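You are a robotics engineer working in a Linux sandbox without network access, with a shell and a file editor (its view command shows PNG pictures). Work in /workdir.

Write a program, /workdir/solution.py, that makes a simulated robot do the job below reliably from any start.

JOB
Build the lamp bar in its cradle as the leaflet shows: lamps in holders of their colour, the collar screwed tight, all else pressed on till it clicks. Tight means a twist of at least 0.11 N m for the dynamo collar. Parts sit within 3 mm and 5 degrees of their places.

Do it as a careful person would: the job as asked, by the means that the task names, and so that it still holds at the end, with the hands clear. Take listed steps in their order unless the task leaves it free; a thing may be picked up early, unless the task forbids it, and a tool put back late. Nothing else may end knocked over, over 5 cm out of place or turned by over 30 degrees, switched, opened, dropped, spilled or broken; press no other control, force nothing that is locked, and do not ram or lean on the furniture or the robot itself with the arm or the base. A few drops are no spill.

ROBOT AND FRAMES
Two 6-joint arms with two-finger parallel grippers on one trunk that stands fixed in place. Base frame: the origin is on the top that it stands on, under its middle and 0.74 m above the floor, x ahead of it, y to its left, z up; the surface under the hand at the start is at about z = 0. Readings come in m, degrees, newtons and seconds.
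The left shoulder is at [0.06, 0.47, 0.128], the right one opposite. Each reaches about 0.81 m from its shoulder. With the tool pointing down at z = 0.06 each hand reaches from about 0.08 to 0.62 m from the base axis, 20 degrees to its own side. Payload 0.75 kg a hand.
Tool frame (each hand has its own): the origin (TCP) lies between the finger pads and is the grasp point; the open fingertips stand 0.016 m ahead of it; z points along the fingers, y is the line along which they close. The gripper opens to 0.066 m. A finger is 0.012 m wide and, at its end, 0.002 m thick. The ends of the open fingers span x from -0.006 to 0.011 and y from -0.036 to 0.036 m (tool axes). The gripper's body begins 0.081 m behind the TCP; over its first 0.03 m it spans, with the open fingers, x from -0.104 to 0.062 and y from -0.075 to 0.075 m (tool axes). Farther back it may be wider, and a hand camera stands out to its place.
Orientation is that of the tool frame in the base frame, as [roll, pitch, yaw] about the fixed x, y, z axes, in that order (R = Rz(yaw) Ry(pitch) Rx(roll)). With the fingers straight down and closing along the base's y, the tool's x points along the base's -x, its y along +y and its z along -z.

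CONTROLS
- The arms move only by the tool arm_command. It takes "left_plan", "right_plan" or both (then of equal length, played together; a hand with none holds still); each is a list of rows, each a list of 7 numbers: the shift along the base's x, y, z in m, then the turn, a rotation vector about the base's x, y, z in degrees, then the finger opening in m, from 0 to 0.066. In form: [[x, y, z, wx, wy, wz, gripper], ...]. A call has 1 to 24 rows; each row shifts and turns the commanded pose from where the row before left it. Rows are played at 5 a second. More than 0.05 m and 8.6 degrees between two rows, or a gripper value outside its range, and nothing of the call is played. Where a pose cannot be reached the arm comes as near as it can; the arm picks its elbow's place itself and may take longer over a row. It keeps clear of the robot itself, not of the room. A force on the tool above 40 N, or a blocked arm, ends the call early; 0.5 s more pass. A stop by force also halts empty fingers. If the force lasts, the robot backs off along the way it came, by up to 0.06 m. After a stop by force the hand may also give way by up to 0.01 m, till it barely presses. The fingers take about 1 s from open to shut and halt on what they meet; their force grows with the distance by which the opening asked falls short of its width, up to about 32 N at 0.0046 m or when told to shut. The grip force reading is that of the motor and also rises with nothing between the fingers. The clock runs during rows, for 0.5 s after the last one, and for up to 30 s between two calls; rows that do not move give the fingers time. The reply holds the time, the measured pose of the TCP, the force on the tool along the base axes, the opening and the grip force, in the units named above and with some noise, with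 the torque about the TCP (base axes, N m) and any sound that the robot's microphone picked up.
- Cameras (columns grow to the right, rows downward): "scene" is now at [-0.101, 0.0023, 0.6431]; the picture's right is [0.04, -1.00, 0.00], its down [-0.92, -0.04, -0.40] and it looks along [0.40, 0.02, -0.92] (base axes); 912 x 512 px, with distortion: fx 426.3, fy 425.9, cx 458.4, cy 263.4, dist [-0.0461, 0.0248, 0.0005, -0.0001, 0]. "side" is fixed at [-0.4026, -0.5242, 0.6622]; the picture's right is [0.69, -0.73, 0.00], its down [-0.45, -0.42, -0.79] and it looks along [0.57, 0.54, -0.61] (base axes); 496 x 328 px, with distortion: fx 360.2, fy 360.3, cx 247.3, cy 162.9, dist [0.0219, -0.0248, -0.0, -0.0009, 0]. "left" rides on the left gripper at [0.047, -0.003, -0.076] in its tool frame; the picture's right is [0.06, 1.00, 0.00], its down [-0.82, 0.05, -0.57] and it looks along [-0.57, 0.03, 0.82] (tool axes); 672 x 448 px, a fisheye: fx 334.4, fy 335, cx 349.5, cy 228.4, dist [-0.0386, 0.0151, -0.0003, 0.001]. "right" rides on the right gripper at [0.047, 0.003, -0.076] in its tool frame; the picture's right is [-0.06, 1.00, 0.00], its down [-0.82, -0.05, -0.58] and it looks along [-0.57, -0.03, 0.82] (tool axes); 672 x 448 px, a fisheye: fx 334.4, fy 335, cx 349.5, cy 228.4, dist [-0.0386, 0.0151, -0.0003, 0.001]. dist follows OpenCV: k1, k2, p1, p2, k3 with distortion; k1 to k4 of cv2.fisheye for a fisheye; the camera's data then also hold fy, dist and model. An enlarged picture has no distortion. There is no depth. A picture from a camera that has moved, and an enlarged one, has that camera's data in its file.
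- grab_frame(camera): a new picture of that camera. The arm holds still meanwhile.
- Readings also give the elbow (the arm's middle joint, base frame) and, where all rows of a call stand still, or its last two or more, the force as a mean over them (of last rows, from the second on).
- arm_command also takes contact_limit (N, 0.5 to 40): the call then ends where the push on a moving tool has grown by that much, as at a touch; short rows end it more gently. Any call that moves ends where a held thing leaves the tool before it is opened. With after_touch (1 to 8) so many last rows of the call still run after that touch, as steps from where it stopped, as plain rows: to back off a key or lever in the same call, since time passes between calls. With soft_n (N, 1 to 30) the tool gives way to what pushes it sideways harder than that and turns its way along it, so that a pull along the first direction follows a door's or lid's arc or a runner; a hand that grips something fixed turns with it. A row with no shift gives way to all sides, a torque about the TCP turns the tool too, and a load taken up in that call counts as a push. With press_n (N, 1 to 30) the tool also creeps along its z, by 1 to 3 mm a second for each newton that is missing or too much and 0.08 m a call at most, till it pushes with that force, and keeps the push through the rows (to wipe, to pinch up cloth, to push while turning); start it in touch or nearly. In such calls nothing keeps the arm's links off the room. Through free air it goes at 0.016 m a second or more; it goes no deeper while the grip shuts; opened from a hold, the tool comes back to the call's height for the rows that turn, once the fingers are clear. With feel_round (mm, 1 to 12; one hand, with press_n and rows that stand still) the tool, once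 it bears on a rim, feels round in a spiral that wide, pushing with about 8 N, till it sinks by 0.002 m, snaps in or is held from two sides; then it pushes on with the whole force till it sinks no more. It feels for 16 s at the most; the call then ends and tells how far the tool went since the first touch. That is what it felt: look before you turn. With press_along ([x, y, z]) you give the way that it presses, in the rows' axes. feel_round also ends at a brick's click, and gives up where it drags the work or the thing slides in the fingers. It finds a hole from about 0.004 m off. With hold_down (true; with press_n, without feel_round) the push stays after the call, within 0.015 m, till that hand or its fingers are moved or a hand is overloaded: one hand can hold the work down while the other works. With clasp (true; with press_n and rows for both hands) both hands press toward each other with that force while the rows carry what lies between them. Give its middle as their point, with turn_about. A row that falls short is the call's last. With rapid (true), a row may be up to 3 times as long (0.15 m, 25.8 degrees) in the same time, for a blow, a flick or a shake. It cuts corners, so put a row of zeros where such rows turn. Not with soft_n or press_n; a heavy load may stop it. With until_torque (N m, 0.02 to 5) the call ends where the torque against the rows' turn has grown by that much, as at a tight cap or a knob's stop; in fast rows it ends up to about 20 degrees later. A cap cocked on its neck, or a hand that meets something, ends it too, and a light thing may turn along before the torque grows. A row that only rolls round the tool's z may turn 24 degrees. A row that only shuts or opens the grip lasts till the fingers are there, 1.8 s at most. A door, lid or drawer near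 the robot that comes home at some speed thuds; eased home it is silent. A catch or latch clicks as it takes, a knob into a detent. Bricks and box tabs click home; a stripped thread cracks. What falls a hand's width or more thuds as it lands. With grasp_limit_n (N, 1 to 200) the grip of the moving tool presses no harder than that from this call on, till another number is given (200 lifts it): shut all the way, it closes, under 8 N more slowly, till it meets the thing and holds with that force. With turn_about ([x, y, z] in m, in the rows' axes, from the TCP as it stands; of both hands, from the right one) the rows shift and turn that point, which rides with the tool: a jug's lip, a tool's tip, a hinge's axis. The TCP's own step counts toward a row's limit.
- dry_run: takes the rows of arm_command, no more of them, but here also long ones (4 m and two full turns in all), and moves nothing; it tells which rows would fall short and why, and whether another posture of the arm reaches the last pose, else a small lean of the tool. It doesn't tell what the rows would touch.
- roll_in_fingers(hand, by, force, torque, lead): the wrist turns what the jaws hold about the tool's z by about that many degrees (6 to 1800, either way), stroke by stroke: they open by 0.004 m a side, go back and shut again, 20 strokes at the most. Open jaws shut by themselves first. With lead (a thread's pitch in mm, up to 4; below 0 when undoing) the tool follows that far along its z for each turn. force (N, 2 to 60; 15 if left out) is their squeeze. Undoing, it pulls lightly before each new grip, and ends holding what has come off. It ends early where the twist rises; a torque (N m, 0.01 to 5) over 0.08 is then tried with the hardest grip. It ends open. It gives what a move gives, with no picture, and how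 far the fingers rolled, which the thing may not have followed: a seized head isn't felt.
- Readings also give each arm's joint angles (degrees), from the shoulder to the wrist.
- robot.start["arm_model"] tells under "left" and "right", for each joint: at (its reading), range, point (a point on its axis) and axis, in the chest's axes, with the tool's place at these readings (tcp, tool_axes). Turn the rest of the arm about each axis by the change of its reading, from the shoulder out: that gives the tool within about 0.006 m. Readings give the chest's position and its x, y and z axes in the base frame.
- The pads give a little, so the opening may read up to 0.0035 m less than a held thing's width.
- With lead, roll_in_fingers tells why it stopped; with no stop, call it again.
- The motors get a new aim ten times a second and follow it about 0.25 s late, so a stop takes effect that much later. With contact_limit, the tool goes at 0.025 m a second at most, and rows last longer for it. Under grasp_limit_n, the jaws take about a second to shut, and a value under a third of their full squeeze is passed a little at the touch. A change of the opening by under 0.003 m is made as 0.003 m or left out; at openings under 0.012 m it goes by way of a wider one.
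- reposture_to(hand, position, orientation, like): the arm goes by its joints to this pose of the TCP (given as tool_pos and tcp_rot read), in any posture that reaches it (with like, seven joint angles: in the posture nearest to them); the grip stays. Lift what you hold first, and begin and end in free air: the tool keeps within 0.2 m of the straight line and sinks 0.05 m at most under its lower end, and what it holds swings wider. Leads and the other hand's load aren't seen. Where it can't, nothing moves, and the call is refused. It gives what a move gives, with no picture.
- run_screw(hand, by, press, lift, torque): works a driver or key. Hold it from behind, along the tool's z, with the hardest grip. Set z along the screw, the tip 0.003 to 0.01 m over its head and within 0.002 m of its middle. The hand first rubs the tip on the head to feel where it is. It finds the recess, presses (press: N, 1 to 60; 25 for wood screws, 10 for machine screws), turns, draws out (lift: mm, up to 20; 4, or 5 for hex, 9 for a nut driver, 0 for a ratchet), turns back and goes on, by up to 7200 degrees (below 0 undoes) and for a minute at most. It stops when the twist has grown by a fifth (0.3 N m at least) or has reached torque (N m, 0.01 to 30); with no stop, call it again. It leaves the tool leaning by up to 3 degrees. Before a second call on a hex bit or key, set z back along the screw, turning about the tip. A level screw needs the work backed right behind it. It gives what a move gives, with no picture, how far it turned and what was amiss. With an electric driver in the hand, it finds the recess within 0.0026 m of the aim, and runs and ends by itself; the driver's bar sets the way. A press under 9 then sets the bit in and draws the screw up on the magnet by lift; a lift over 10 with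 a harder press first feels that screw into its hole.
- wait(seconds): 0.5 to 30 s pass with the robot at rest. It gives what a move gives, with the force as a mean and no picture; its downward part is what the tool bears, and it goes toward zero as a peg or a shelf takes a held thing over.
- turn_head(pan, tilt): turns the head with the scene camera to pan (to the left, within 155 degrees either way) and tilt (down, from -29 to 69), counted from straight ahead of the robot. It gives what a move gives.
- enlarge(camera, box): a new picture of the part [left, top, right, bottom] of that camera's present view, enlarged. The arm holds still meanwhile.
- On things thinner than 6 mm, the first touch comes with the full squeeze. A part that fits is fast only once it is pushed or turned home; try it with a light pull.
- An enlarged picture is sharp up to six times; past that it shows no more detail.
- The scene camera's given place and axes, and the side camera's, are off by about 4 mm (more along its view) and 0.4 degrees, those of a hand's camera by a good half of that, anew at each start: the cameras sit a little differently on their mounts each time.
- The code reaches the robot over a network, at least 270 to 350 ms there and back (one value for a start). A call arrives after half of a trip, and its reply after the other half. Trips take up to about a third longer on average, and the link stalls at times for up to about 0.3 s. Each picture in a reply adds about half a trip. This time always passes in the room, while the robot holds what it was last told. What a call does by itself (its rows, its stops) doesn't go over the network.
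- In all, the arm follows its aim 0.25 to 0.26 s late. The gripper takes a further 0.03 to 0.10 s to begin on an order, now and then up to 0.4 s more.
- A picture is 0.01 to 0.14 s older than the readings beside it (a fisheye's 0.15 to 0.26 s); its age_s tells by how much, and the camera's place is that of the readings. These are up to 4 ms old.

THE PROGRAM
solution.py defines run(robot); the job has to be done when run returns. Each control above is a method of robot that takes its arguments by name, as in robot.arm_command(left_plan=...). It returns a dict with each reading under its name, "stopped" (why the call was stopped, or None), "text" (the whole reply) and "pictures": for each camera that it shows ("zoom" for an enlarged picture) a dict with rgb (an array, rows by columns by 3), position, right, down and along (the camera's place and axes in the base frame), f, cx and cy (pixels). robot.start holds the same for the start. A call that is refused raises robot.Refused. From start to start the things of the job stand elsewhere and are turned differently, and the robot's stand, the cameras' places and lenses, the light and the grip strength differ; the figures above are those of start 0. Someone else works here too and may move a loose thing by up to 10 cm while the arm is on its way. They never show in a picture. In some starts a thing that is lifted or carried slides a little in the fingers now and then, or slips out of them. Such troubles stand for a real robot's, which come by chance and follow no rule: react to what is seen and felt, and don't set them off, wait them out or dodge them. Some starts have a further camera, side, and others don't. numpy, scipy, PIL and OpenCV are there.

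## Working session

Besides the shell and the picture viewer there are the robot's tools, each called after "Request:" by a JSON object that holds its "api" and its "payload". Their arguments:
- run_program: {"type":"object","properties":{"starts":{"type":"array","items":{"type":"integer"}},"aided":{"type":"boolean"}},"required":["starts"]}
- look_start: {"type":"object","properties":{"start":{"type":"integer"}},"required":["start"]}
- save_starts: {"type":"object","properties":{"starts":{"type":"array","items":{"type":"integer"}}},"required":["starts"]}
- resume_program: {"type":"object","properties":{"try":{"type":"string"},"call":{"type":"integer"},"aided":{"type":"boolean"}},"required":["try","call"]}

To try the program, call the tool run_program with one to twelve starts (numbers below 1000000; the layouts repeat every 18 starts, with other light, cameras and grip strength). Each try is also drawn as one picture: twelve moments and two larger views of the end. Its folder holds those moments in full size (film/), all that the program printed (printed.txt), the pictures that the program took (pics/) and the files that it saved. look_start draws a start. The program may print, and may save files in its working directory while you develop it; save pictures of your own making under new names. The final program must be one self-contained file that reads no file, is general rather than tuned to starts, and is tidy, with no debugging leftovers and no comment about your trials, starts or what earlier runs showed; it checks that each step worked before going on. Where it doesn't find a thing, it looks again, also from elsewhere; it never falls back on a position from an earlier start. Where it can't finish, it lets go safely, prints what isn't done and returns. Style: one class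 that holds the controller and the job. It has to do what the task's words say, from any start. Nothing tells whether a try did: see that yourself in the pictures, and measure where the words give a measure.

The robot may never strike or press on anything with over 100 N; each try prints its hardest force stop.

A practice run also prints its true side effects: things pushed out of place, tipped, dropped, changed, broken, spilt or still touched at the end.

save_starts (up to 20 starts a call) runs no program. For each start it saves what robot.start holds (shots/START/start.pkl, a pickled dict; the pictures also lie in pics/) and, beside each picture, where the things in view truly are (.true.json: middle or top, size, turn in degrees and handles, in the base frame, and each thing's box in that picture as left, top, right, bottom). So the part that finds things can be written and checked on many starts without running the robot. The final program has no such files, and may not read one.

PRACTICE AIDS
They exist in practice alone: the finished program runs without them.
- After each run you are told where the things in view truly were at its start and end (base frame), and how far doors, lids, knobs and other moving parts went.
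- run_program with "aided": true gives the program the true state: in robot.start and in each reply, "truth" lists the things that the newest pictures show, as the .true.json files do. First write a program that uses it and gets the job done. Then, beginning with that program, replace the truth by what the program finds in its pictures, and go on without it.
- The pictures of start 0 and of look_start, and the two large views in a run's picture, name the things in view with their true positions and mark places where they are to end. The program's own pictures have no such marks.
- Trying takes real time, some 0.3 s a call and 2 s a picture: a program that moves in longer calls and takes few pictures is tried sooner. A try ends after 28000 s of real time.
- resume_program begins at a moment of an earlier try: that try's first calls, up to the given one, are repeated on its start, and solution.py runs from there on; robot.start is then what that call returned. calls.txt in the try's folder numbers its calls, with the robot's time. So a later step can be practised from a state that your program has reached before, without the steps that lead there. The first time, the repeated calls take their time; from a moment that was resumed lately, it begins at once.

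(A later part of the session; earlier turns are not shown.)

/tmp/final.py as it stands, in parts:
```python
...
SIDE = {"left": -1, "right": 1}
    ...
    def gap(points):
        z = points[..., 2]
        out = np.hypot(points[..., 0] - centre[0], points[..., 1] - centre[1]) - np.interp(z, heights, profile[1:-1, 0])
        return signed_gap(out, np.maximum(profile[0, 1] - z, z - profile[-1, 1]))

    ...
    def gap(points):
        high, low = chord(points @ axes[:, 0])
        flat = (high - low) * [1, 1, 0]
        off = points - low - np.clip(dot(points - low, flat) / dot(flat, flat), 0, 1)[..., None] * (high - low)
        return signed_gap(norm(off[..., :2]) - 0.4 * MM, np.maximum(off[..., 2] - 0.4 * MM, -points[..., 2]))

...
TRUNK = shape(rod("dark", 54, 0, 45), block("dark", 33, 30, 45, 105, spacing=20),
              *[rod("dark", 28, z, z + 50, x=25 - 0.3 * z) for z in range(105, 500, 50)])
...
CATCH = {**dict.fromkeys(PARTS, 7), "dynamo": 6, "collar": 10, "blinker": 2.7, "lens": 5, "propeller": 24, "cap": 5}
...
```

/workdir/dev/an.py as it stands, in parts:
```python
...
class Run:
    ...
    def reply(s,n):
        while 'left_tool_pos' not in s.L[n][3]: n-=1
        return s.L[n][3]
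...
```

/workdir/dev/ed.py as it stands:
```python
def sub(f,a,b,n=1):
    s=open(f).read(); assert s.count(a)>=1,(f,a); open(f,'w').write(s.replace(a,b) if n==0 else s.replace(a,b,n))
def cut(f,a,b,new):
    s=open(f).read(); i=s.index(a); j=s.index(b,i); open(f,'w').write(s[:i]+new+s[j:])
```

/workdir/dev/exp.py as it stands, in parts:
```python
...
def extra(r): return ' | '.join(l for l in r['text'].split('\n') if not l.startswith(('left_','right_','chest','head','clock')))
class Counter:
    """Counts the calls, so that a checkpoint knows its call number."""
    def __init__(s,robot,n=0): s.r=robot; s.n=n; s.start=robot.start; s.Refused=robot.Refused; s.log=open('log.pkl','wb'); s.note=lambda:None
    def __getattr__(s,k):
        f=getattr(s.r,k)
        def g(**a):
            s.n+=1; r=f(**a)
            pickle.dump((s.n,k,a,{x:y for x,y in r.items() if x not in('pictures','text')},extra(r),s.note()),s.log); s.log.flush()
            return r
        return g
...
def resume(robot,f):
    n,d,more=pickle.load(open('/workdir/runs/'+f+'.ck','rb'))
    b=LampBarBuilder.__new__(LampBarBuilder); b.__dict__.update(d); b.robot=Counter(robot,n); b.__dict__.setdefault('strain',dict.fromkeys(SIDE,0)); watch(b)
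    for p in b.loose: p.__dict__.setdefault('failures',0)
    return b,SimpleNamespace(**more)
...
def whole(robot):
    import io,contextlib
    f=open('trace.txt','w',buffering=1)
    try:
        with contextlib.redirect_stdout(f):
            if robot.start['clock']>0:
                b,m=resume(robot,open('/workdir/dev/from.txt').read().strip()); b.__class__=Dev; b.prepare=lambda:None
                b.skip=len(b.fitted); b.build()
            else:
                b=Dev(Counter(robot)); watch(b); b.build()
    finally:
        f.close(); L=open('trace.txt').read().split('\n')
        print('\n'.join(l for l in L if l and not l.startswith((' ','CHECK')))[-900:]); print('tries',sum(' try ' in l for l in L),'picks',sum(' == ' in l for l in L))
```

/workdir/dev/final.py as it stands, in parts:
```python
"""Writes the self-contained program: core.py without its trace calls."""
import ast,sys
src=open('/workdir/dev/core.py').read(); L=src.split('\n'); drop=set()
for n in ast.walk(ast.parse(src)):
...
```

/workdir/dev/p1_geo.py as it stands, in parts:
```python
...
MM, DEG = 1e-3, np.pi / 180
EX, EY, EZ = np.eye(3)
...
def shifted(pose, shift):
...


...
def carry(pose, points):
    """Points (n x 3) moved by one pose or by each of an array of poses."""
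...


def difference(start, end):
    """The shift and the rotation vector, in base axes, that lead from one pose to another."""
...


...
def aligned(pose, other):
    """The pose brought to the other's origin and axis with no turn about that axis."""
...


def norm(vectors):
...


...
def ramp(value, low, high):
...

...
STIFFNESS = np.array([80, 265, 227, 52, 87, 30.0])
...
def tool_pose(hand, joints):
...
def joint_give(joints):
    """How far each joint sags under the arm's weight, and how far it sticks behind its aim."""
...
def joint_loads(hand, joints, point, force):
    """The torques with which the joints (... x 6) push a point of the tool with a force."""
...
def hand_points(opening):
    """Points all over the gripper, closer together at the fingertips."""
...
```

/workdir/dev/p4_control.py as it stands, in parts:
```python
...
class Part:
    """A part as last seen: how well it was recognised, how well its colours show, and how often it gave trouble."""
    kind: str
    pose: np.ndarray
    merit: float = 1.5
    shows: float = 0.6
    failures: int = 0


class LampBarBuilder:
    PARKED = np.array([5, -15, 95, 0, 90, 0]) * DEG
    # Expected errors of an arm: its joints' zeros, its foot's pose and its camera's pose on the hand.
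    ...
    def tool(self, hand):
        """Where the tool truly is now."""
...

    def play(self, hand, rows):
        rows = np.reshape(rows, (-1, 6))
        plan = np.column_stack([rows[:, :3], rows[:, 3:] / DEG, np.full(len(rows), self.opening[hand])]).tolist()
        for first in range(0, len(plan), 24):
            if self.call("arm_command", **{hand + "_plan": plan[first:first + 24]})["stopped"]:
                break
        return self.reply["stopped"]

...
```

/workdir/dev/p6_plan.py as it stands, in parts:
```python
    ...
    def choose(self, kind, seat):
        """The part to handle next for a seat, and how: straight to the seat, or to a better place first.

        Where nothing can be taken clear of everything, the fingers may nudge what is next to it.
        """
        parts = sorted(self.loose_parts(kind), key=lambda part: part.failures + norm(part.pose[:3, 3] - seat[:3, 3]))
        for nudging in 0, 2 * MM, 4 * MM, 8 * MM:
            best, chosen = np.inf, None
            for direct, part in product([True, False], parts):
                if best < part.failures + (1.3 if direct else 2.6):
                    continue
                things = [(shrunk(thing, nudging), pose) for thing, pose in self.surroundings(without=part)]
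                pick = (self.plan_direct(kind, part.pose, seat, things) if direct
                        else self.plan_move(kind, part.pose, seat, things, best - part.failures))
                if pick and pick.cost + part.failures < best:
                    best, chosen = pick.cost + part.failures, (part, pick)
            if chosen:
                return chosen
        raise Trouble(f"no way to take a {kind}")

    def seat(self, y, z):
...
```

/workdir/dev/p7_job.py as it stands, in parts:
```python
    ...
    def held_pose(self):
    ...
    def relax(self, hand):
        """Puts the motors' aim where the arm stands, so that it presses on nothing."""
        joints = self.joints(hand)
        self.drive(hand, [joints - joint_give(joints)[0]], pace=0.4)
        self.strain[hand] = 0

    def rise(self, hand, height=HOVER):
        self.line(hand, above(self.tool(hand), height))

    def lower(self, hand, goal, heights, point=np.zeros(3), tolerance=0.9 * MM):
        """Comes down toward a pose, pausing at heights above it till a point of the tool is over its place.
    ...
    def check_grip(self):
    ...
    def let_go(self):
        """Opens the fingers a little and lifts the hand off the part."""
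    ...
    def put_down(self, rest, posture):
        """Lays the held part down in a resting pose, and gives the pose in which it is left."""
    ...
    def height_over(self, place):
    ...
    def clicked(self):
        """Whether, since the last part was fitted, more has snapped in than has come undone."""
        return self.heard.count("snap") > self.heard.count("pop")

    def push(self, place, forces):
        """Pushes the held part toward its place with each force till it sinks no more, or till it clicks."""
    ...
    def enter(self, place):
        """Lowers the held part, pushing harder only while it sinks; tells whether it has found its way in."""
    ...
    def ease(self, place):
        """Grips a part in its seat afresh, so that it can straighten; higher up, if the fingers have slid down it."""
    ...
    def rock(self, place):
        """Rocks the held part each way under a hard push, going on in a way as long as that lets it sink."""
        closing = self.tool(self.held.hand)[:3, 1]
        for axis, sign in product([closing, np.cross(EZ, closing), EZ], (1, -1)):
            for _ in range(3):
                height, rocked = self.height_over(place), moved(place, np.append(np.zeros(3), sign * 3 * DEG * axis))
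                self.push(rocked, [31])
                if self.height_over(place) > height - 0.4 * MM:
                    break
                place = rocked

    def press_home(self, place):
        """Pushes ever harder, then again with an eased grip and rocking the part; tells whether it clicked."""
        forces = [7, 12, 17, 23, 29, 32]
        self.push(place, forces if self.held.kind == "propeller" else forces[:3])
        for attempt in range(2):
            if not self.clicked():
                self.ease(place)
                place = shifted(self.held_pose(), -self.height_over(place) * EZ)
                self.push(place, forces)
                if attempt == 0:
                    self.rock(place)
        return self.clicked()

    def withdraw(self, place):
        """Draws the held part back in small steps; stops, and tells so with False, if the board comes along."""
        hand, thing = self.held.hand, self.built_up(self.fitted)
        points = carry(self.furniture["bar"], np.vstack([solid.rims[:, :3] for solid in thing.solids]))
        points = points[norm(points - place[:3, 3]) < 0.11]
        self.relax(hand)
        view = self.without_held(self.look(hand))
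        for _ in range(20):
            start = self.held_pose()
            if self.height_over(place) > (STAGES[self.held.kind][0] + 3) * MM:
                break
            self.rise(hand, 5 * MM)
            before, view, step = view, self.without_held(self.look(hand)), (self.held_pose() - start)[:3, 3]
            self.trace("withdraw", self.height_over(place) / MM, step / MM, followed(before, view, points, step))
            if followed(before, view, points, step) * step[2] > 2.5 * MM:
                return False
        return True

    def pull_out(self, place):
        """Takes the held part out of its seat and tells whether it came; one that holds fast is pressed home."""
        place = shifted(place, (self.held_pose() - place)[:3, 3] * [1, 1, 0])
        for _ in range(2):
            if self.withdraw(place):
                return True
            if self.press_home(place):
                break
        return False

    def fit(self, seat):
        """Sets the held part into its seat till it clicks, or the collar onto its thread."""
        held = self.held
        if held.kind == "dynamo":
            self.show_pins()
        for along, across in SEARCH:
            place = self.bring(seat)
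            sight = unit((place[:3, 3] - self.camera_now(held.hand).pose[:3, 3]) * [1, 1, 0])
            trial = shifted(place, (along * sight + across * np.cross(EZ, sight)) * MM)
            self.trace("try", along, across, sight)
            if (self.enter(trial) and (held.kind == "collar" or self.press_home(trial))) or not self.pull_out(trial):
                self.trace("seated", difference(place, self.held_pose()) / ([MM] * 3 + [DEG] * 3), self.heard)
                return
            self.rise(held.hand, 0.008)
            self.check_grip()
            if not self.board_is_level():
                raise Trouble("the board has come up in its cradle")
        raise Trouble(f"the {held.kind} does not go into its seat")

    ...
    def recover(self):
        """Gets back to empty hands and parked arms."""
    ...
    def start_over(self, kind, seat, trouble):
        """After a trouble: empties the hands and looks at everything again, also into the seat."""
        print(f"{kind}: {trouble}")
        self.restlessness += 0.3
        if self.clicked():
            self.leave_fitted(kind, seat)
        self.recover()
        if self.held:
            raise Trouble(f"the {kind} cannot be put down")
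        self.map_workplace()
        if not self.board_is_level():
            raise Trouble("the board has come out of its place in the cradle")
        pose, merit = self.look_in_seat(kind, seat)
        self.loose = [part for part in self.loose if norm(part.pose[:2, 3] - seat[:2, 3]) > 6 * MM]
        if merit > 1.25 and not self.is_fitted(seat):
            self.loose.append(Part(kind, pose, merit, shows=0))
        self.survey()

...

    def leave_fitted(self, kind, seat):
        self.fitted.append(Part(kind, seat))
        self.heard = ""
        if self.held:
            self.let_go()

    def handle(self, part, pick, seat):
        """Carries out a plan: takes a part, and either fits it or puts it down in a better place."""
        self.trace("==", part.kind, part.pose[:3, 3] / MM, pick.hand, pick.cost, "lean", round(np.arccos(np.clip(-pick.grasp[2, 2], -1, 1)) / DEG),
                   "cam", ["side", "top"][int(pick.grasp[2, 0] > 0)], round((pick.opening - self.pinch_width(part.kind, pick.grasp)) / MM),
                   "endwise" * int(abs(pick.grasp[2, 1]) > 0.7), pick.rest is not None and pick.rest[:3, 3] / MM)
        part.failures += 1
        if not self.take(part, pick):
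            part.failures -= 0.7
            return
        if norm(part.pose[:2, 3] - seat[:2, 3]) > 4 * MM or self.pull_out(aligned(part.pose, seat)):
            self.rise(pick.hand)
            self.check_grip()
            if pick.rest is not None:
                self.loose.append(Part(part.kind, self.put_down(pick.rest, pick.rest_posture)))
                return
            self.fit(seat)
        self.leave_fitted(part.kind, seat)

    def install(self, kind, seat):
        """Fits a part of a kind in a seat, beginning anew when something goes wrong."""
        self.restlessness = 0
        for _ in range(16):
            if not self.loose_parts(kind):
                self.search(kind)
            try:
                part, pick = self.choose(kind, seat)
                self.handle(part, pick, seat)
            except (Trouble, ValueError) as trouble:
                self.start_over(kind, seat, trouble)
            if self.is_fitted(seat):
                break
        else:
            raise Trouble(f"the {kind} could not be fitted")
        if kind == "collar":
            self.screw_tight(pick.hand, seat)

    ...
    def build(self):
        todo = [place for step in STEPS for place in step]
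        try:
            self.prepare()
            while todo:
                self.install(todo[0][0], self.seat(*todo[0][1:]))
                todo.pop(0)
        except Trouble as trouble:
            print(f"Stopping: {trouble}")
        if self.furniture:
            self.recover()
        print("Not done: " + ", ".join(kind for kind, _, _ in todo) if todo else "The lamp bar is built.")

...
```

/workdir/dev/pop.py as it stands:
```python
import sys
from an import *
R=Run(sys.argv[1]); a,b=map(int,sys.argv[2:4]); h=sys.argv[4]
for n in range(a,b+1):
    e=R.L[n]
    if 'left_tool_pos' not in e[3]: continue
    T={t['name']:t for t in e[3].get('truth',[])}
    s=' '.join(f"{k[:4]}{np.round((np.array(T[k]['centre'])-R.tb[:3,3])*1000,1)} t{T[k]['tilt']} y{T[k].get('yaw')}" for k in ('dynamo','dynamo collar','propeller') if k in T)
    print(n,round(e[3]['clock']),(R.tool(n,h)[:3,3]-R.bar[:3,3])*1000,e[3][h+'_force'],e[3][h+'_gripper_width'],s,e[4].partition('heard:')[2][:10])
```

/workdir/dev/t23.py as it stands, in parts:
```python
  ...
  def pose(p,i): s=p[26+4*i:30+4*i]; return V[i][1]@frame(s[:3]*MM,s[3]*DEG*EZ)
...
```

```bash
cd /workdir/runs/040_start15; awk '/CHECKPOINT s04/,/CHECKPOINT s05/' trace.txt | cut -c1-150 | head -90; cd /workdir/dev; python pop.py 040_start15 280 280 left | cut -c1-100; cat tr.py
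```

```text
CHECKPOINT s04 223
  cpu 73
  570 == green lamp [357.7 166.1  11.8] left 2.405 lean 60 cam side 16  False
  #47 sight left green lamp [ -1.3   1.7  -2.4  -0.4 -11.4  -5.1] 1.8
  577 == green lamp [356.5 167.1  11. ] left 2.863 lean 105 cam top 16  [105.  153.5   7. ]
  #48 sight left green lamp [-1.4 -3.1  1.2 -0.2 -2.2  2. ] 1.75
  599 lower 12.0 [-0.4 -0.  -1.6] [1.6 0.6 1.6]
  600 down [ 0.1  1.7 -0.2] [ 1.  -1.3  1.2]
  603 shut 12.7 [0.9 1.  0. ]
  608 lower 6.0 [ 0.2  0.7 -0. ] [-0.3 -1.1  2. ]
  610 bear 1 9.581 [-0.2 -0.3 -1.  -0.2 -0.  -0. ] [-0.4 -1.8  2.2] 12.7 
  611 bear 1 9.281 [-0.3 -0.4  3.7 -0.2  0.  -0.1] [ 0.  -0.3 19.2] 12.7 
  614 == green lamp [104.7 153.1   7. ] left 1.459 lean 60 cam side 16  False
  #49 sight left green lamp [ 3.   0.6  0.1 -0.  -0.   0.3] 1.65
  624 lower 12.0 [ 1.3 -0.5 -1. ] [-1.1 -1.   2. ]
  626 down [-2.1  0.5 -0.4] [-0.7  0.3  4.4]
  628 shut 12.7 [-1.9  1.  -0.6]
  630 bring 0.212 [ 70.3   5.2 151.2  16.7 -36.5  -6.1]
  #50 seat [ 3.23  0.21 -0.01  0.28  1.19  0.29] 0.44
  #51 seat [-0.2  -0.08  0.   -0.   -0.   -0.1 ] 0.26
  #52 hold left green lamp [-1.6  2.4  0.5  6.6  3.6 -0. ] [ 0.36  0.21 -0.  ]
  638 bring 0.227 [ 56.2  11.3 152.5 -20.9 -51.7   8.2]
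  #54 seat [ 0.61 -1.54  0.18 -0.38 -0.13  0.66] 0.09
  #55 seat [-0.21 -0.08 -0.   -0.   -0.   -0.06] 0.29
  #56 hold left green lamp [ 0.2 -1.5  0.4  0.1  0.2  0. ] [-1.   -0.27 -0.  ]
  644 try 0 0 [ 0.3 -1.  -0. ]
  648 lower 14.0 [-0.1 -0.3  0.4] [ 0.1 -1.4  3.2]
  649 bear 1 40.89 [ 0.5  0.8 -0.  -0.1 -0.1  0.2] [0.1 0.6 4. ] 12.7 
  650 bear 1 39.252 [ 2.9  0.5  2.4 -0.6 -0.   0.8] [-3.1 11.7  9.6] 12.7 
  651 bear 4 37.933 [ 3.1  0.8  2.7 -0.4 -0.2  0.6] [-3.8 13.3 14.4] 12.7 
  652 bear 8 37.653 [ 3.5  0.8  3.7 -0.6 -0.4  0.4] [-5.  14.2 18.6] 12.7 
  654 bear 7 35.32 [ 4.1  0.9  3.2 -0.5 -0.1  0.9] [-2.3  9.9 17.8] 12.7 
  656 bear 12 34.863 [ 4.1  0.7  3.5 -0.6 -0.4  0.7] [-2.5 10.7 20.3] 12.7 
  657 bear 17 34.644 [ 4.1  0.7  3.8 -0.6 -0.2  0.6] [-2.9 11.3 24.4] 12.7 
  660 ease 12.7 4.788
  662 bear 7 32.927 [ 0.2 -0.8  2.3 -0.6 -0.3 -0.1] [-3.7  7.9 14.2] 12.7 
  663 bear 12 30.559 [ 0.1 -1.   1.6 -0.3 -0.2 -0. ] [-5.5  9.5 17.1] 12.7 
  664 bear 12 30.585 [ 0.1 -1.   2.8 -0.4 -0.3 -0.3] [-5.2  4.8 20.4] 12.7 
  665 bear 17 30.485 [ 0.2 -0.8  2.7 -0.4 -0.1  0.2] [-1.9  5.5 24.5] 12.7 
  667 bear 23 30.369 [ 0.2 -0.8  2.6 -0.4 -0.2 -0. ] [-2.6  0.7 26. ] 12.7 
  668 bear 29 30.349 [ 0.2 -0.7  2.5 -0.3 -0.2 -0. ] [-0.8 -2.2 32.6] 12.7 
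  669 bear 32 30.249 [ 0.2 -0.6  2.4 -0.3 -0.2 -0.1] [-1.9 -0.6 38.4] 12.7 
  671 bear 31 30.508 [-0.2 -0.6  2.7 -0.4 -0.1  0. ] [-2.1  5.9 27.3] 12.7 
  673 bear 31 30.634 [ 0.4 -0.5  2.8  0.3  0.1 -0.1] [ 0.  -1.8 37.5] 12.7 
  675 bear 31 30.448 [ 0.4 -1.   2.6 -0.3 -0.9 -0.1] [-5.   8.  29.5] 12.7 
  677 bear 31 31.121 [ 0.4 -0.9  3.3 -1.5  3.   0. ] [-0.2 -0.8  1.3] 12.7 
  680 bear 31 30.393 [ 0.3 -0.6  2.6 -0.2 -0.1 -0.6] [-0.8  3.6 31.9] 12.7 
  681 bear 31 30.874 [ 0.2 -0.8  3.1 -0.3 -0.3 -2.8] [-0.2 -0.4  0.7] 12.7 
  683 bear 31 30.504 [ 0.2 -0.8  2.7 -0.1  0.2 -0.1] [-4.8  3.1 31. ] 12.7 
  688 ease 12.7 3.794
  690 bear 7 31.448 [ 0.4 -0.5  1.9 -0.1 -0.2  0.1] [-3.6  7.8 12.2] 12.7  snap
  690 seated [ 5.1 -0.9  1.6 -0.7  0.9  0.1]  snap
CHECKPOINT s05 294
280 671 [  2.61 134.93  45.55] [-2.1, 5.9, 27.3] 0.0127 dyna[-0.  -0.3 60. ] t0 y-90.0 dyna[-0.  -0.
from an import *
# tr.py RUN t0 t1 name... : truth over time
L=load(f'/workdir/runs/{sys.argv[1]}/log.pkl'); t0,t1=map(float,sys.argv[2:4]); last=None; t=0
for e in L:
    r=e[3]; t=r.get('clock',t)
    if not t0<=t<=t1: continue
    s=''
    for k in sys.argv[4:]:
        for T in r.get('truth',[]):
            if T['name']==k: s+=f" {k[-6:]} {np.round(np.array(T['centre'])*1000).astype(int)} t{T['tilt']:.0f}"
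    if s!=last: print(e[0],e[1][:6],t,s, e[4].partition('heard')[2][:20])
    last=s
```

```bash
cd /workdir/dev; sed -n 1,30p p1_geo.py; grep -n "def aligned" -A8 p*.py; grep -n "def above" -A5 p*.py; grep -n "joint_loads\|heard" p*.py; cat ed.py
```

```text
"""Builds the lamp bar in its cradle, step by step as the leaflet shows.

The cameras and both arms are first calibrated on the cradle and the racks. Parts are found by
colour and located by fitting their outlines. A lying part is picked with the hand leaning one
way and set upright by leaning the other way; where that cannot be done from where it lies, it
is first laid down somewhere better. Lengths are in metres and angles in radians, except in the
tables of shapes, which are in millimetres.
"""
from contextlib import suppress
from dataclasses import dataclass
from functools import lru_cache
from itertools import product
from types import SimpleNamespace

import cv2
import numpy as np
from scipy.optimize import least_squares
from scipy.spatial import ConvexHull
from scipy.spatial.transform import Rotation

MM, DEG = 1e-3, np.pi / 180
EX, EY, EZ = np.eye(3)

# ---------------------------------------------------------------- geometry


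def frame(position=(0, 0, 0), turn=(0, 0, 0)):
    """Poses (4 x 4) from positions and rotation vectors; both may be arrays of them."""
    position, turn = np.broadcast_arrays(np.asarray(position, float), np.asarray(turn, float))
    pose = np.zeros(position.shape[:-1] + (4, 4))
p1_geo.py:70:def aligned(pose, other):
p1_geo.py-71-    """The pose brought to the other's origin and axis with no turn about that axis."""
p1_geo.py-72-    return moved(pose, np.append(other[:3, 3] - pose[:3, 3], np.cross(pose[:3, 2], other[:3, 2])))
p1_geo.py-73-
p1_geo.py-74-
p1_geo.py-75-def norm(vectors):
p1_geo.py-76-    return np.linalg.norm(vectors, axis=-1)
p1_geo.py-77-
p1_geo.py-78-
p1_geo.py:101:def above(tool, height):
p1_geo.py-102-    """Tool poses raised as steeply as can be with neither finger moving toward what lies between them."""
p1_geo.py-103-    closing = tool[..., :3, 1]
p1_geo.py-104-    return shifted(tool, height * unit(EZ - closing * closing[..., 2:]))
p1_geo.py-105-
p1_geo.py-106-
p1_geo.py:181:def joint_loads(hand, joints, point, force):
p4_control.py:45:        self.loose, self.fitted, self.held, self.heard = [], [], None, ""
p4_control.py:55:        self.heard += reply["text"].partition("heard:")[2].split("\n")[0]
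p6_plan.py:68:            cost += 60 * norm(joint_loads(hand, postures, np.zeros(3), -EZ) / STIFFNESS)
p7_job.py:183:        strain = joint_loads(hand, self.joints(hand), in_hand[:3, 3], -force * EZ) / STIFFNESS
p7_job.py:186:                   self.reply[hand + "_force"], self.reply[hand + "_gripper_width"] / MM, self.heard)
p7_job.py:194:        return self.heard.count("snap") > self.heard.count("pop")
p7_job.py:295:                self.trace("seated", difference(place, self.held_pose()) / ([MM] * 3 + [DEG] * 3), self.heard)
p7_job.py:313:        self.trace("rolled", reply["fingers rolled"], reply["stopped"], self.tool(hand)[:3, 3] / MM, self.heard)
p7_job.py:393:        self.heard = ""
pop.py:9:    print(n,round(e[3]['clock']),(R.tool(n,h)[:3,3]-R.bar[:3,3])*1000,e[3][h+'_force'],e[3][h+'_gripper_width'],s,e[4].partition('heard:')[2][:10])
def sub(f,a,b,n=1):
    s=open(f).read(); assert s.count(a)>=1,(f,a); open(f,'w').write(s.replace(a,b) if n==0 else s.replace(a,b,n))
def cut(f,a,b,new):
    s=open(f).read(); i=s.index(a); j=s.index(b,i); open(f,'w').write(s[:i]+new+s[j:])
```

```bash
cd /workdir/dev; cp -r /workdir/dev /workdir/dev_bak_040 2>/dev/null; du -sh /workdir/dev_bak_040; cat > e41.py <<'E'
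from ed import *
sub('p1_geo.py','from contextlib import suppress\n','from collections import Counter\nfrom contextlib import suppress\n')
f='p4_control.py'
sub(f,'''        self.loose, self.fitted, self.held, self.heard = [], [], None, ""
''','''        self.loose, self.fitted, self.held = [], [], None
        # For each place along the bar: the clicks heard there that no fitted part accounts for.
        self.clicks, self.station = Counter(), 0
''')
sub(f,'''        self.heard += reply["text"].partition("heard:")[2].split("\\n")[0]
''','''        heard = reply["text"].partition("heard:")[2].split("\\n")[0]
        self.clicks[self.station] += heard.count("snap") - heard.count("pop")
''')
sub(f,'''    def play(self, hand, rows):''','''    def fell_short(self):
        return "out of reach" in self.reply["text"]

    def felt_strain(self, hand):
        """How far the motors' aim lies beyond the arm's place, going by the load on the tool."""
        joints, load = self.joints(hand), np.append(self.reply[hand + "_force"], self.reply[hand + "_wrist_torque"])
        return difference(tool_pose(hand, joints), tool_pose(hand, joints + 1e-4 * np.eye(6))) @ load / -1e-4 / STIFFNESS

    def play(self, hand, rows):''')
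sub(f,'''{hand + "_plan": plan[first:first + 24]})["stopped"]:''','''{hand + "_plan": plan[first:first + 24]})["stopped"] or self.fell_short():''')
sub(f,'''            self.strain[hand] = 0
        return stopped
''','''            self.strain[hand] = 0
        elif self.fell_short():
            self.strain[hand] = self.felt_strain(hand)
            self.aim[hand] = self.joints(hand) - joint_give(self.joints(hand))[0] + self.strain[hand]
        return stopped
''')
f='p6_plan.py'
sub(f,'''            cost += 60 * norm(joint_loads(hand, postures, np.zeros(3), -EZ) / STIFFNESS)
''','''            give = joint_loads(hand, postures, np.zeros(3), -EZ) / STIFFNESS
            body = carry(tool_pose(hand, np.stack([postures, postures + 30 * give])), hand_points(0.02)[::9])
            cost += 60 * norm(give) + 2.5 * (1 - ramp(TRUNK.gap(body).min((0, -1)), 0, 0.02))
''')
f='p7_job.py'
sub(f,', self.heard)',', self.clicks[self.station])',0)
sub(f,'''        """Whether, since the last part was fitted, more has snapped in than has come undone."""
        return self.heard.count("snap") > self.heard.count("pop")
''','''        """Whether the part at hand has snapped in, and so has anything beneath it that came undone."""
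        return self.clicks[self.station] > 0
''')
sub(f,'self.push(rocked, [31])','self.push(rocked, [27])')
cut(f,'    def press_home(','    def withdraw(','''    def press_home(self, place):
        """Pushes ever harder, then again with an eased grip and rocking the part; tells whether it clicked."""
        forces = [7, 12, 17, 23, 29, 32]
        for attempt, count in enumerate([6, 6, 6] if self.held.kind == "propeller" else [3, 4, 6, 6]):
            if attempt and not self.clicked():
                self.ease(place)
                place = shifted(self.held_pose(), -self.height_over(place) * EZ)
            self.push(place, forces[:count])
            if attempt == 2 - (self.held.kind == "propeller"):
                self.rock(place)
        return self.clicked()

''')
cut(f,'    def pull_out(','    def fit(','''    def pull_out(self, place):
        """Takes the held part out of its seat and tells whether it came; one that holds fast is pressed home."""
        place = shifted(place, (self.held_pose() - place)[:3, 3] * [1, 1, 0])
        for _ in range(2):
            if self.withdraw(place):
                return True
            if self.press_home(place):
                break
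        return False

    def settle(self, place, entered):
        """Presses a part that has entered its seat home, or else takes it out again; tells whether it stays."""
        return entered and (self.held.kind == "collar" or self.press_home(place)) or not self.pull_out(place)

''')
sub(f,'''            if (self.enter(trial) and (held.kind == "collar" or self.press_home(trial))) or not self.pull_out(trial):
''','''            if self.settle(trial, self.enter(trial)):
''')
cut(f,'    def leave_fitted(','    def handle(','''    def note_fitted(self, kind, seat):
        self.fitted.append(Part(kind, seat))
        if kind != "collar":
            self.clicks[self.station] = 0

''')
sub(f,'''        if self.clicked():
            self.leave_fitted(kind, seat)
        self.recover()
''','''        if self.clicked():
            self.note_fitted(kind, seat)
            if self.held:
                self.let_go()
        self.recover()
''')
sub(f,'''        self.loose = [part for part in self.loose if norm(part.pose[:2, 3] - seat[:2, 3]) > 6 * MM]
''','''        self.loose = [part for part in self.loose if not part.stands_in(seat)]
''')
cut(f,'        if norm(part.pose[:2, 3] - seat[:2, 3]) > 4 * MM or','    def install(','''        place = shifted(self.held_pose(), -self.height_over(seat) * EZ)
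        if not (part.stands_in(seat) and self.settle(place, self.height_over(seat) < CATCH[part.kind] * MM)):
            self.rise(pick.hand)
            self.check_grip()
            if pick.rest is not None:
                self.loose.append(Part(part.kind, self.put_down(pick.rest, pick.rest_posture)))
                return
            self.fit(seat)
        part.pose = aligned(self.held_pose(), seat)
        self.let_go()
        if self.clicked() or part.kind == "collar":
            self.note_fitted(part.kind, seat)
        else:
            self.loose.append(part)

''')
sub(f,'''                self.install(todo[0][0], self.seat(*todo[0][1:]))
''','''                kind, self.station, height = todo[0]
                self.install(kind, self.seat(self.station, height))
''')
sub('p4_control.py','''    failures: int = 0
''','''    failures: int = 0

    def stands_in(self, seat):
        return norm(self.pose[:2, 3] - seat[:2, 3]) < 5 * MM
''')
sub('p6_plan.py','''        for nudging in 0, 2 * MM''','''        parts = [part for part in parts if part.stands_in(seat)] or parts
        for nudging in 0, 2 * MM''')
sub('exp.py','class Counter:','class Counted:'); sub('exp.py','Counter(robot','Counted(robot',0)
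sub('exp.py',"b.__dict__.setdefault('strain'","b.__dict__.setdefault('clicks',Counter()); b.__dict__.setdefault('station',0); b.__dict__.setdefault('strain'")
E
python e41.py; sh build.sh; python final.py /tmp/s.py; sed -n '/def start_over/,/def clear_the_way/p' p7_job.py
```

```text
1.1M	/workdir/dev_bak_040
long 844 121 return difference(tool_pose(hand, joints), tool_pose(hand, joints + 1e
    def start_over(self, kind, seat, trouble):
        """After a trouble: empties the hands and looks at everything again, also into the seat."""
        print(f"{kind}: {trouble}")
        self.restlessness += 0.3
        if self.clicked():
            self.note_fitted(kind, seat)
            if self.held:
                self.let_go()
        self.recover()
        if self.held:
            raise Trouble(f"the {kind} cannot be put down")
        self.map_workplace()
        if not self.board_is_level():
            raise Trouble("the board has come out of its place in the cradle")
        pose, merit = self.look_in_seat(kind, seat)
        self.loose = [part for part in self.loose if not part.stands_in(seat)]
        if merit > 1.25 and not self.is_fitted(seat):
            self.loose.append(Part(kind, pose, merit, shows=0))
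        self.survey()

    def is_fitted(self, seat):
        return any(np.allclose(part.pose, seat) for part in self.fitted)

    def note_fitted(self, kind, seat):
        self.fitted.append(Part(kind, seat))
        if kind != "collar":
            self.clicks[self.station] = 0

    def handle(self, part, pick, seat):
        """Carries out a plan: takes a part, and either fits it or puts it down in a better place."""
        self.trace("==", part.kind, part.pose[:3, 3] / MM, pick.hand, pick.cost, "lean", round(np.arccos(np.clip(-pick.grasp[2, 2], -1, 1)) / DEG),
                   "cam", ["side", "top"][int(pick.grasp[2, 0] > 0)], round((pick.opening - self.pinch_width(part.kind, pick.grasp)) / MM),
                   "endwise" * int(abs(pick.grasp[2, 1]) > 0.7), pick.rest is not None and pick.rest[:3, 3] / MM)
        part.failures += 1
        if not self.take(part, pick):
            part.failures -= 0.7
            return
        place = shifted(self.held_pose(), -self.height_over(seat) * EZ)
        if not (part.stands_in(seat) and self.settle(place, self.height_over(seat) < CATCH[part.kind] * MM)):
            self.rise(pick.hand)
            self.check_grip()
            if pick.rest is not None:
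                self.loose.append(Part(part.kind, self.put_down(pick.rest, pick.rest_posture)))
                return
            self.fit(seat)
        part.pose = aligned(self.held_pose(), seat)
        self.let_go()
        if self.clicked() or part.kind == "collar":
            self.note_fitted(part.kind, seat)
        else:
            self.loose.append(part)

    def install(self, kind, seat):
        """Fits a part of a kind in a seat, beginning anew when something goes wrong."""
        self.restlessness = 0
        for _ in range(16):
            if not self.loose_parts(kind):
                self.search(kind)
            try:
                part, pick = self.choose(kind, seat)
                self.handle(part, pick, seat)
            except (Trouble, ValueError) as trouble:
                self.start_over(kind, seat, trouble)
            if self.is_fitted(seat):
                break
        else:
            raise Trouble(f"the {kind} could not be fitted")
        if kind == "collar":
            self.screw_tight(pick.hand, seat)

    def clear_the_way(self):
```

```bash
cd /workdir/dev; cat > e42.py <<'E'
from ed import *
f='p7_job.py'
cut(f,'    def press_home(','    def withdraw(','''    def press_home(self, place):
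        """Pushes ever harder, then again with an eased grip and rocking the part; tells whether it clicked."""
        limits = [32, 32, 32] if self.held.kind == "propeller" else [17, 23, 32, 32]
        for attempt, limit in enumerate(limits):
            if attempt and not self.clicked():
                self.ease(place)
                place = shifted(self.held_pose(), -self.height_over(place) * EZ)
            self.push(place, [force for force in (7, 12, 17, 23, 29, 32) if force <= limit])
            if attempt == len(limits) - 2:
                self.rock(place)
        return self.clicked()

''')
sub(f,'''        if self.clicked():
            self.note_fitted(kind, seat)
            if self.held:
                self.let_go()
        self.recover()
''','''        if self.clicked() and self.held:
            self.let_go()
        if self.clicked():
            self.note_fitted(kind, seat)
        self.recover()
''')
sub('p4_control.py','''        return difference(tool_pose(hand, joints), tool_pose(hand, joints + 1e-4 * np.eye(6))) @ load / -1e-4 / STIFFNESS
''','''        levers = difference(tool_pose(hand, joints), tool_pose(hand, joints + 1e-4 * np.eye(6))) / 1e-4
        return -levers @ load / STIFFNESS
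''')
sub('exp.py',"b,m=resume(robot,open('/workdir/dev/from.txt').read().strip()); b.__class__=Dev; b.prepare=lambda:None",
"src,_,code=open('/workdir/dev/from.txt').read().strip().partition('\\n'); b,m=resume(robot,src); b.__class__=Dev; b.prepare=lambda:None; exec(code,globals(),dict(b=b,robot=robot))")
E
python e42.py; sh build.sh; python final.py /tmp/s.py
cat > from.txt <<'E'
040_start16/s16
b.reply=robot.start; b.loose=[Part('cap',b.seat(0,85))]
for h in SIDE: b.aim[h]=b.joints(h)-joint_give(b.joints(h))[0]
b.opening['right']=0.026
E
cat /workdir/solution.py
```

```text
import sys
sys.path.insert(0, '/workdir/dev')
from exp import *


def run(robot):
    whole(robot)
```

Request:
{"api": "resume_program", "payload": {"try": "040_start16", "call": 698, "aided": true}}

```text
start 16: the program ran to its end; ended at 1977 s after 305 calls; force stops 3, the hardest at 42 N; side effects: none; picture: runs/041_start16/film.png
truly, at the start (base frame, m): dynamo middle [0.334, -0.34, 0.012], turned -35.0 degrees; dynamo collar middle [0.424, -0.147, 0.021], turned -162.0 degrees; blinker block middle [0.397, -0.198, 0.007], turned 92.0 degrees; red lamp middle [0.267, 0.071, 0.007], turned 2.0 degrees; green lamp middle [0.157, 0.301, 0.007], turned 176.0 degrees; yellow lamp middle [0.503, 0.304, 0.007], turned -159.0 degrees; yellow lamp middle [0.269, 0.163, 0.007], turned 71.0 degrees; green lamp middle [0.423, -0.096, 0.007], turned 16.0 degrees; red lamp middle [0.247, 0.228, 0.007], turned -71.0 degrees; lamp lens middle [0.402, 0.299, 0.012], turned 89.0 degrees; lamp lens middle [0.39, 0.13, 0.018], turned 43.0 degrees; lamp lens middle [0.278, 0.126, 0.012], turned -91.0 degrees; lamp lens middle [0.256, 0.379, 0.012], turned 28.0 degrees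; lamp lens middle [0.343, 0.37, 0.012], turned -146.0 degrees; lamp lens middle [0.273, 0.014, 0.012], turned -163.0 degrees; propeller middle [0.08, -0.181, 0.008], turned -155.0 degrees
truly, at the end (base frame, m): dynamo middle [0.216, -0.008, 0.071], turned -125.0 degrees; dynamo collar middle [0.216, -0.008, 0.056], turned -172.0 degrees; blinker block middle [0.189, -0.05, 0.042], turned -124.0 degrees; red lamp middle [0.126, -0.146, 0.045], turned -49.0 degrees; green lamp middle [0.284, 0.097, 0.045], turned 72.0 degrees; yellow lamp middle [0.17, -0.079, 0.045], turned -137.0 degrees; yellow lamp middle [0.263, 0.063, 0.045], turned 54.0 degrees; green lamp middle [0.148, -0.113, 0.045], turned -168.0 degrees; red lamp middle [0.306, 0.13, 0.045], turned 83.0 degrees; lamp lens middle [0.263, 0.063, 0.05], turned 72.0 degrees; lamp lens middle [0.17, -0.079, 0.05], turned -138.0 degrees; lamp lens middle [0.148, -0.113, 0.051], turned -127.0 degrees; lamp lens middle [0.284, 0.097, 0.05], turned 73.0 degrees; lamp lens middle [0.306, 0.13, 0.05], turned 88.0 degrees; lamp lens middle [0.126, -0.146, 0.051], turned -66.0 degrees; propeller middle [0.206, 0.004, 0.087], turned -130.0 degrees
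cap: the cap is not where it was
Stopping: the board has come out of its place in the cradle
Not done: cap
tries 1 picks 4
```

```bash
cd /workdir/runs/041_start16; cut -c1-140 trace.txt | grep -v " bear " | head -70; grep -c bear trace.txt; cd /workdir/dev; python snaps.py 041
```

```text
CHECKPOINT s16 662
  cpu 1
  1536 == cap [225.6 -11.4  85. ] right 0.989 lean 0 cam side 16  False
  #0 sight right cap [-0.7  1.7  1.9  0.   0.   0. ] 1.72
  1543 lower 12.0 [-1.2  2.5  1.4] [0.7 1.4 1.4]
  1544 lower 12.0 [0.3 0.4 0.9] [-2.5 -6.2 -0.6]
  1545 down [-0.3  0.7  1.3] [0.6 0.6 2. ]
  1548 shut 17.0 [-0.7 -0.1  1.5]
  1556 ease 17.0 4.272
  1568 ease 16.7 3.341
  1592 ease 16.5 6.458
  1606 withdraw -0.012 [-1.5 -0.2  2.9] 0.5
  1607 withdraw 2.987 [-0.3 -0.1  3. ] 0.7
  1609 withdraw 7.247 [-0.2  0.2  4.3] 0.4
  1611 withdraw 12.94 [-0.   0.3  5.7] 1.0
  1622 ease 16.5 9.265
  1632 ease 16.5 3.675
  1666 ease 16.7 7.787
  1678 withdraw 14.813 [0.5 2.3 9.9] 1.0
  1688 ease 16.5 9.041
  1698 ease 16.5 9.359
  1725 ease 15.9 8.831
  1739 == cap [225.6 -11.4  85. ] right 0.998 lean 0 cam side 16  False
  #1 sight right cap [-1.8 -0.1  0.3  0.   0.   0. ] 1.87
  1743 lower 12.0 [-0.9  1.7 -0.4] [0.5 1.  1.7]
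  1744 lower 12.0 [-1.   0.6  2.1] [ 1.4 -0.3  1.2]
  1746 down [ 1.3 -0.2 -0.9] [0.4 0.  2.1]
  1748 shut 16.7 [ 1.5  0.8 -0.8]
  1757 ease 15.4 7.038
  1767 ease 15.7 6.836
  1793 ease 16.2 6.125
  1805 bring 0.283 [72.  27.3 74.6 -1.7 75.9 55.6]
  #2 seat [-1.13  0.14  0.44 -0.53  0.67 -0.26] 0.05
  #3 seat [ 0.84 -0.61  0.04  0.   -0.    0.  ] 0.03
  #4 hold right cap [-4.  -0.4 -6.1 -0.6  1.3 -0. ] [-0.05  0.19 -0.  ]
  1808 bring 0.285 [72.  26.6 74.5 -2.7 75.7 55.9]
  #6 seat [ 0.43 -0.61  0.88 -0.3   0.25  0.25] 0.08
  #7 seat [-0.23 -0.61 -0.    0.    0.   -0.19] 0.04
  #8 hold right cap [ 1.1  0.1 -1.1  0.4  0.1  0. ] [-0.09  0.33 -0.  ]
  1814 try 0 0 [ 1.   0.3 -0. ]
  1820 lower 13.0 [-0.3 -1.4 -2.5] [-0.2  0.4  0.1]
  1821 lower 13.0 [-0.7  0.  -0.3] [-0.1  1.5  0.5]
  1827 withdraw 18.823 [0.5 0.6 5.6] 1.0
  1837 ease 14.0 13.417
  1846 ease 14.0 13.69
  1869 ease 14.0 13.748
  1879 withdraw 22.669 [-0.   1.7  9.1] 1.0
  1889 ease 13.8 14.069
  1899 ease 13.8 13.78
  1922 ease 14.3 12.875
  1930 seated [-7.   6.  12.6  3.   0.1 -0.4] 0
  1934 == cap [225.6 -11.4  85. ] right 0.972 lean 0 cam top 16  False
  #10 sight right cap [ -5.4  41.7 -63.6  95.   11.1 -58.9] 1.3
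  1938 == cap [224.8  37.7  30.1] left 5.756 lean 90 cam side 5  [125.8 173.5   9. ]
  #11 sight left cap [ 4.4 -5.   0.6 -0.   0.  -4.5] 0.57
cap: the cap is not where it was
  1971 board [2.9 1.5 2.3 2.9 0.2]
Stopping: the board has come out of its place in the cradle
Not done: cap
174
041_start16 net 0 
```

```bash
cd /workdir/runs/041_start16; cut -c1-140 trace.txt | head -50
```

```text
CHECKPOINT s16 662
  cpu 1
  1536 == cap [225.6 -11.4  85. ] right 0.989 lean 0 cam side 16  False
  #0 sight right cap [-0.7  1.7  1.9  0.   0.   0. ] 1.72
  1543 lower 12.0 [-1.2  2.5  1.4] [0.7 1.4 1.4]
  1544 lower 12.0 [0.3 0.4 0.9] [-2.5 -6.2 -0.6]
  1545 down [-0.3  0.7  1.3] [0.6 0.6 2. ]
  1548 shut 17.0 [-0.7 -0.1  1.5]
  1549 bear 7 86.744 [-0.2 -0.2  3.7  0.3 -0.1 -0. ] [ 0.7  2.4 17. ] 17.0 0
  1550 bear 12 86.721 [-0.2 -0.1  3.7  0.4 -0.1 -0. ] [ 1.3  2.5 20.3] 17.0 0
  1552 bear 17 86.734 [-0.1  0.   3.7  0.3 -0.1 -0. ] [-1.5 -7.  19.8] 17.0 0
  1556 ease 17.0 4.272
  1558 bear 7 83.352 [ 0.1 -0.9 -1.9  0.   0.1 -0. ] [ 1.4  1.5 12.5] 16.7 0
  1559 bear 7 83.307 [ 0.3 -0.9  0.3 -0.3  0.1 -0. ] [-2.1 -8.6  8.3] 16.7 0
  1560 bear 12 83.036 [ 0.3 -0.8  0.   0.  -0.1 -0.1] [ 0.6  0.8 16.5] 16.7 0
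  1562 bear 17 82.981 [ 0.2 -0.9 -0.  -0.1 -0.  -0. ] [-1.  -6.  16.8] 16.7 0
  1563 bear 23 82.777 [-0.  -0.5 -0.2 -0.1 -0.   0.1] [-0.8 -6.7 23.8] 16.7 0
  1568 ease 16.7 3.341
  1570 bear 7 87.938 [-0.   0.4  3.6  0.6 -0.1 -0. ] [-0.1  0.1 12.4] 16.5 0
  1571 bear 12 87.798 [-0.   0.6  3.9  0.3  0.1  0. ] [-1.1 -6.  15.4] 16.5 0
  1572 bear 17 87.189 [ 0.   0.8  3.4  0.7 -0.3  0.1] [ 2.4  3.2 23.7] 16.5 0
  1573 bear 23 86.708 [-0.1  0.7  3.5  0.6 -0.2 -0. ] [ 0.5 -2.8 22.3] 16.7 0
  1574 bear 29 81.993 [-0.1  0.4 -1.  -0.1  0.3 -0. ] [ 0.2 -0.3 24.3] 16.5 0
  1576 bear 29 82.097 [-0.   0.2 -0.9  0.3  0.1 -0. ] [ 3.8 10.8 21.7] 16.2 0
  1577 bear 32 82.078 [-0.1 -0.  -0.9  0.1 -0.2  0. ] [ 1.1 -0.8 23.3] 16.5 0
  1578 bear 27 81.608 [-0.1 -0.6 -1.4 -0.1  0.3  0. ] [-1.7 -4.1 23.3] 16.5 0
  1580 bear 27 80.965 [-0.3 -0.8 -2.   0.   0.2  0.1] [-1.6 -3.7 23.4] 16.5 0
  1581 bear 27 81.02 [-0.3 -1.5 -2.  -0.2  0.3  0. ] [-0.7 -3.8 23.2] 16.5 0
  1583 bear 27 81.424 [-0.4 -0.7 -1.6  0.1 -0.1  0.3] [ 1.8  7.  19.6] 16.5 0
  1585 bear 27 80.659 [-0.4 -1.4 -2.3 -0.   0.3 -0. ] [-1.2 -3.  23.2] 16.5 0
  1586 bear 27 79.753 [ 0.  -1.4 -3.2 -0.2  0.6 -0.3] [ 0.2 -4.7 23. ] 17.3 0
  1592 ease 16.5 6.458
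  1593 bear 7 90.694 [ 0.8  0.2  3.2  0.7 -0.3  0.1] [ 3.8  5.7 12.2] 16.5 0
  1595 bear 12 90.051 [ 2.   0.1  3.4  0.5 -0.2 -0. ] [ 0.4 -5.6 15.4] 16.5 0
  1596 bear 17 89.96 [ 1.9  0.3  3.9  0.5 -0.1 -0.1] [ 2.5  2.8 23.9] 16.5 0
  1597 bear 23 87.854 [ 1.6  0.   1.9  0.5 -0.1 -0.2] [ 2.5  2.9 25.9] 16.7 0
  1598 bear 23 86.761 [ 1.8 -0.1  2.9  0.3 -0.2 -0.1] [ 1.9  1.4 27.9] 16.7 0
  1600 bear 29 81.835 [ 1.3 -0.6 -1.2  0.2 -0.  -0.2] [ 3.3  2.8 31.4] 17.0 0
  1601 bear 29 81.66 [ 1.4 -0.7 -1.3  0.1  0.  -0.2] [ 1.3 -5.9 25.4] 17.0 0
  1602 bear 32 81.67 [ 1.4 -0.7 -1.3  0.1  0.1 -0.2] [ 0.9 -2.5 30. ] 17.0 0
  1606 withdraw -0.012 [-1.5 -0.2  2.9] 0.5
  1607 withdraw 2.987 [-0.3 -0.1  3. ] 0.7
  1609 withdraw 7.247 [-0.2  0.2  4.3] 0.4
  1611 withdraw 12.94 [-0.   0.3  5.7] 1.0
  1614 bear 7 93.088 [-0.8  0.2 -0.9  0.1  0.1  0.1] [2.4 8.5 4.2] 16.5 0
  1615 bear 7 92.418 [ 1.7  0.2  3.3  0.5 -0.1  0. ] [-0.2  1.1  8.9] 16.5 0
  1616 bear 12 92.327 [ 1.9  0.3  3.9  0.4 -0.1  0. ] [ 2.1  0.5 16. ] 16.5 0
  1618 bear 17 91.569 [ 3.   0.5  3.2  0.5 -0.4 -0.2] [ 3.3  3.7 22.6] 16.5 0
  1622 ease 16.5 9.265
  1623 bear 7 88.349 [-1.2 -0.  -1.9 -0.4  0.1  0.2] [-0.4  2.5  8.7] 16.5 0
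```

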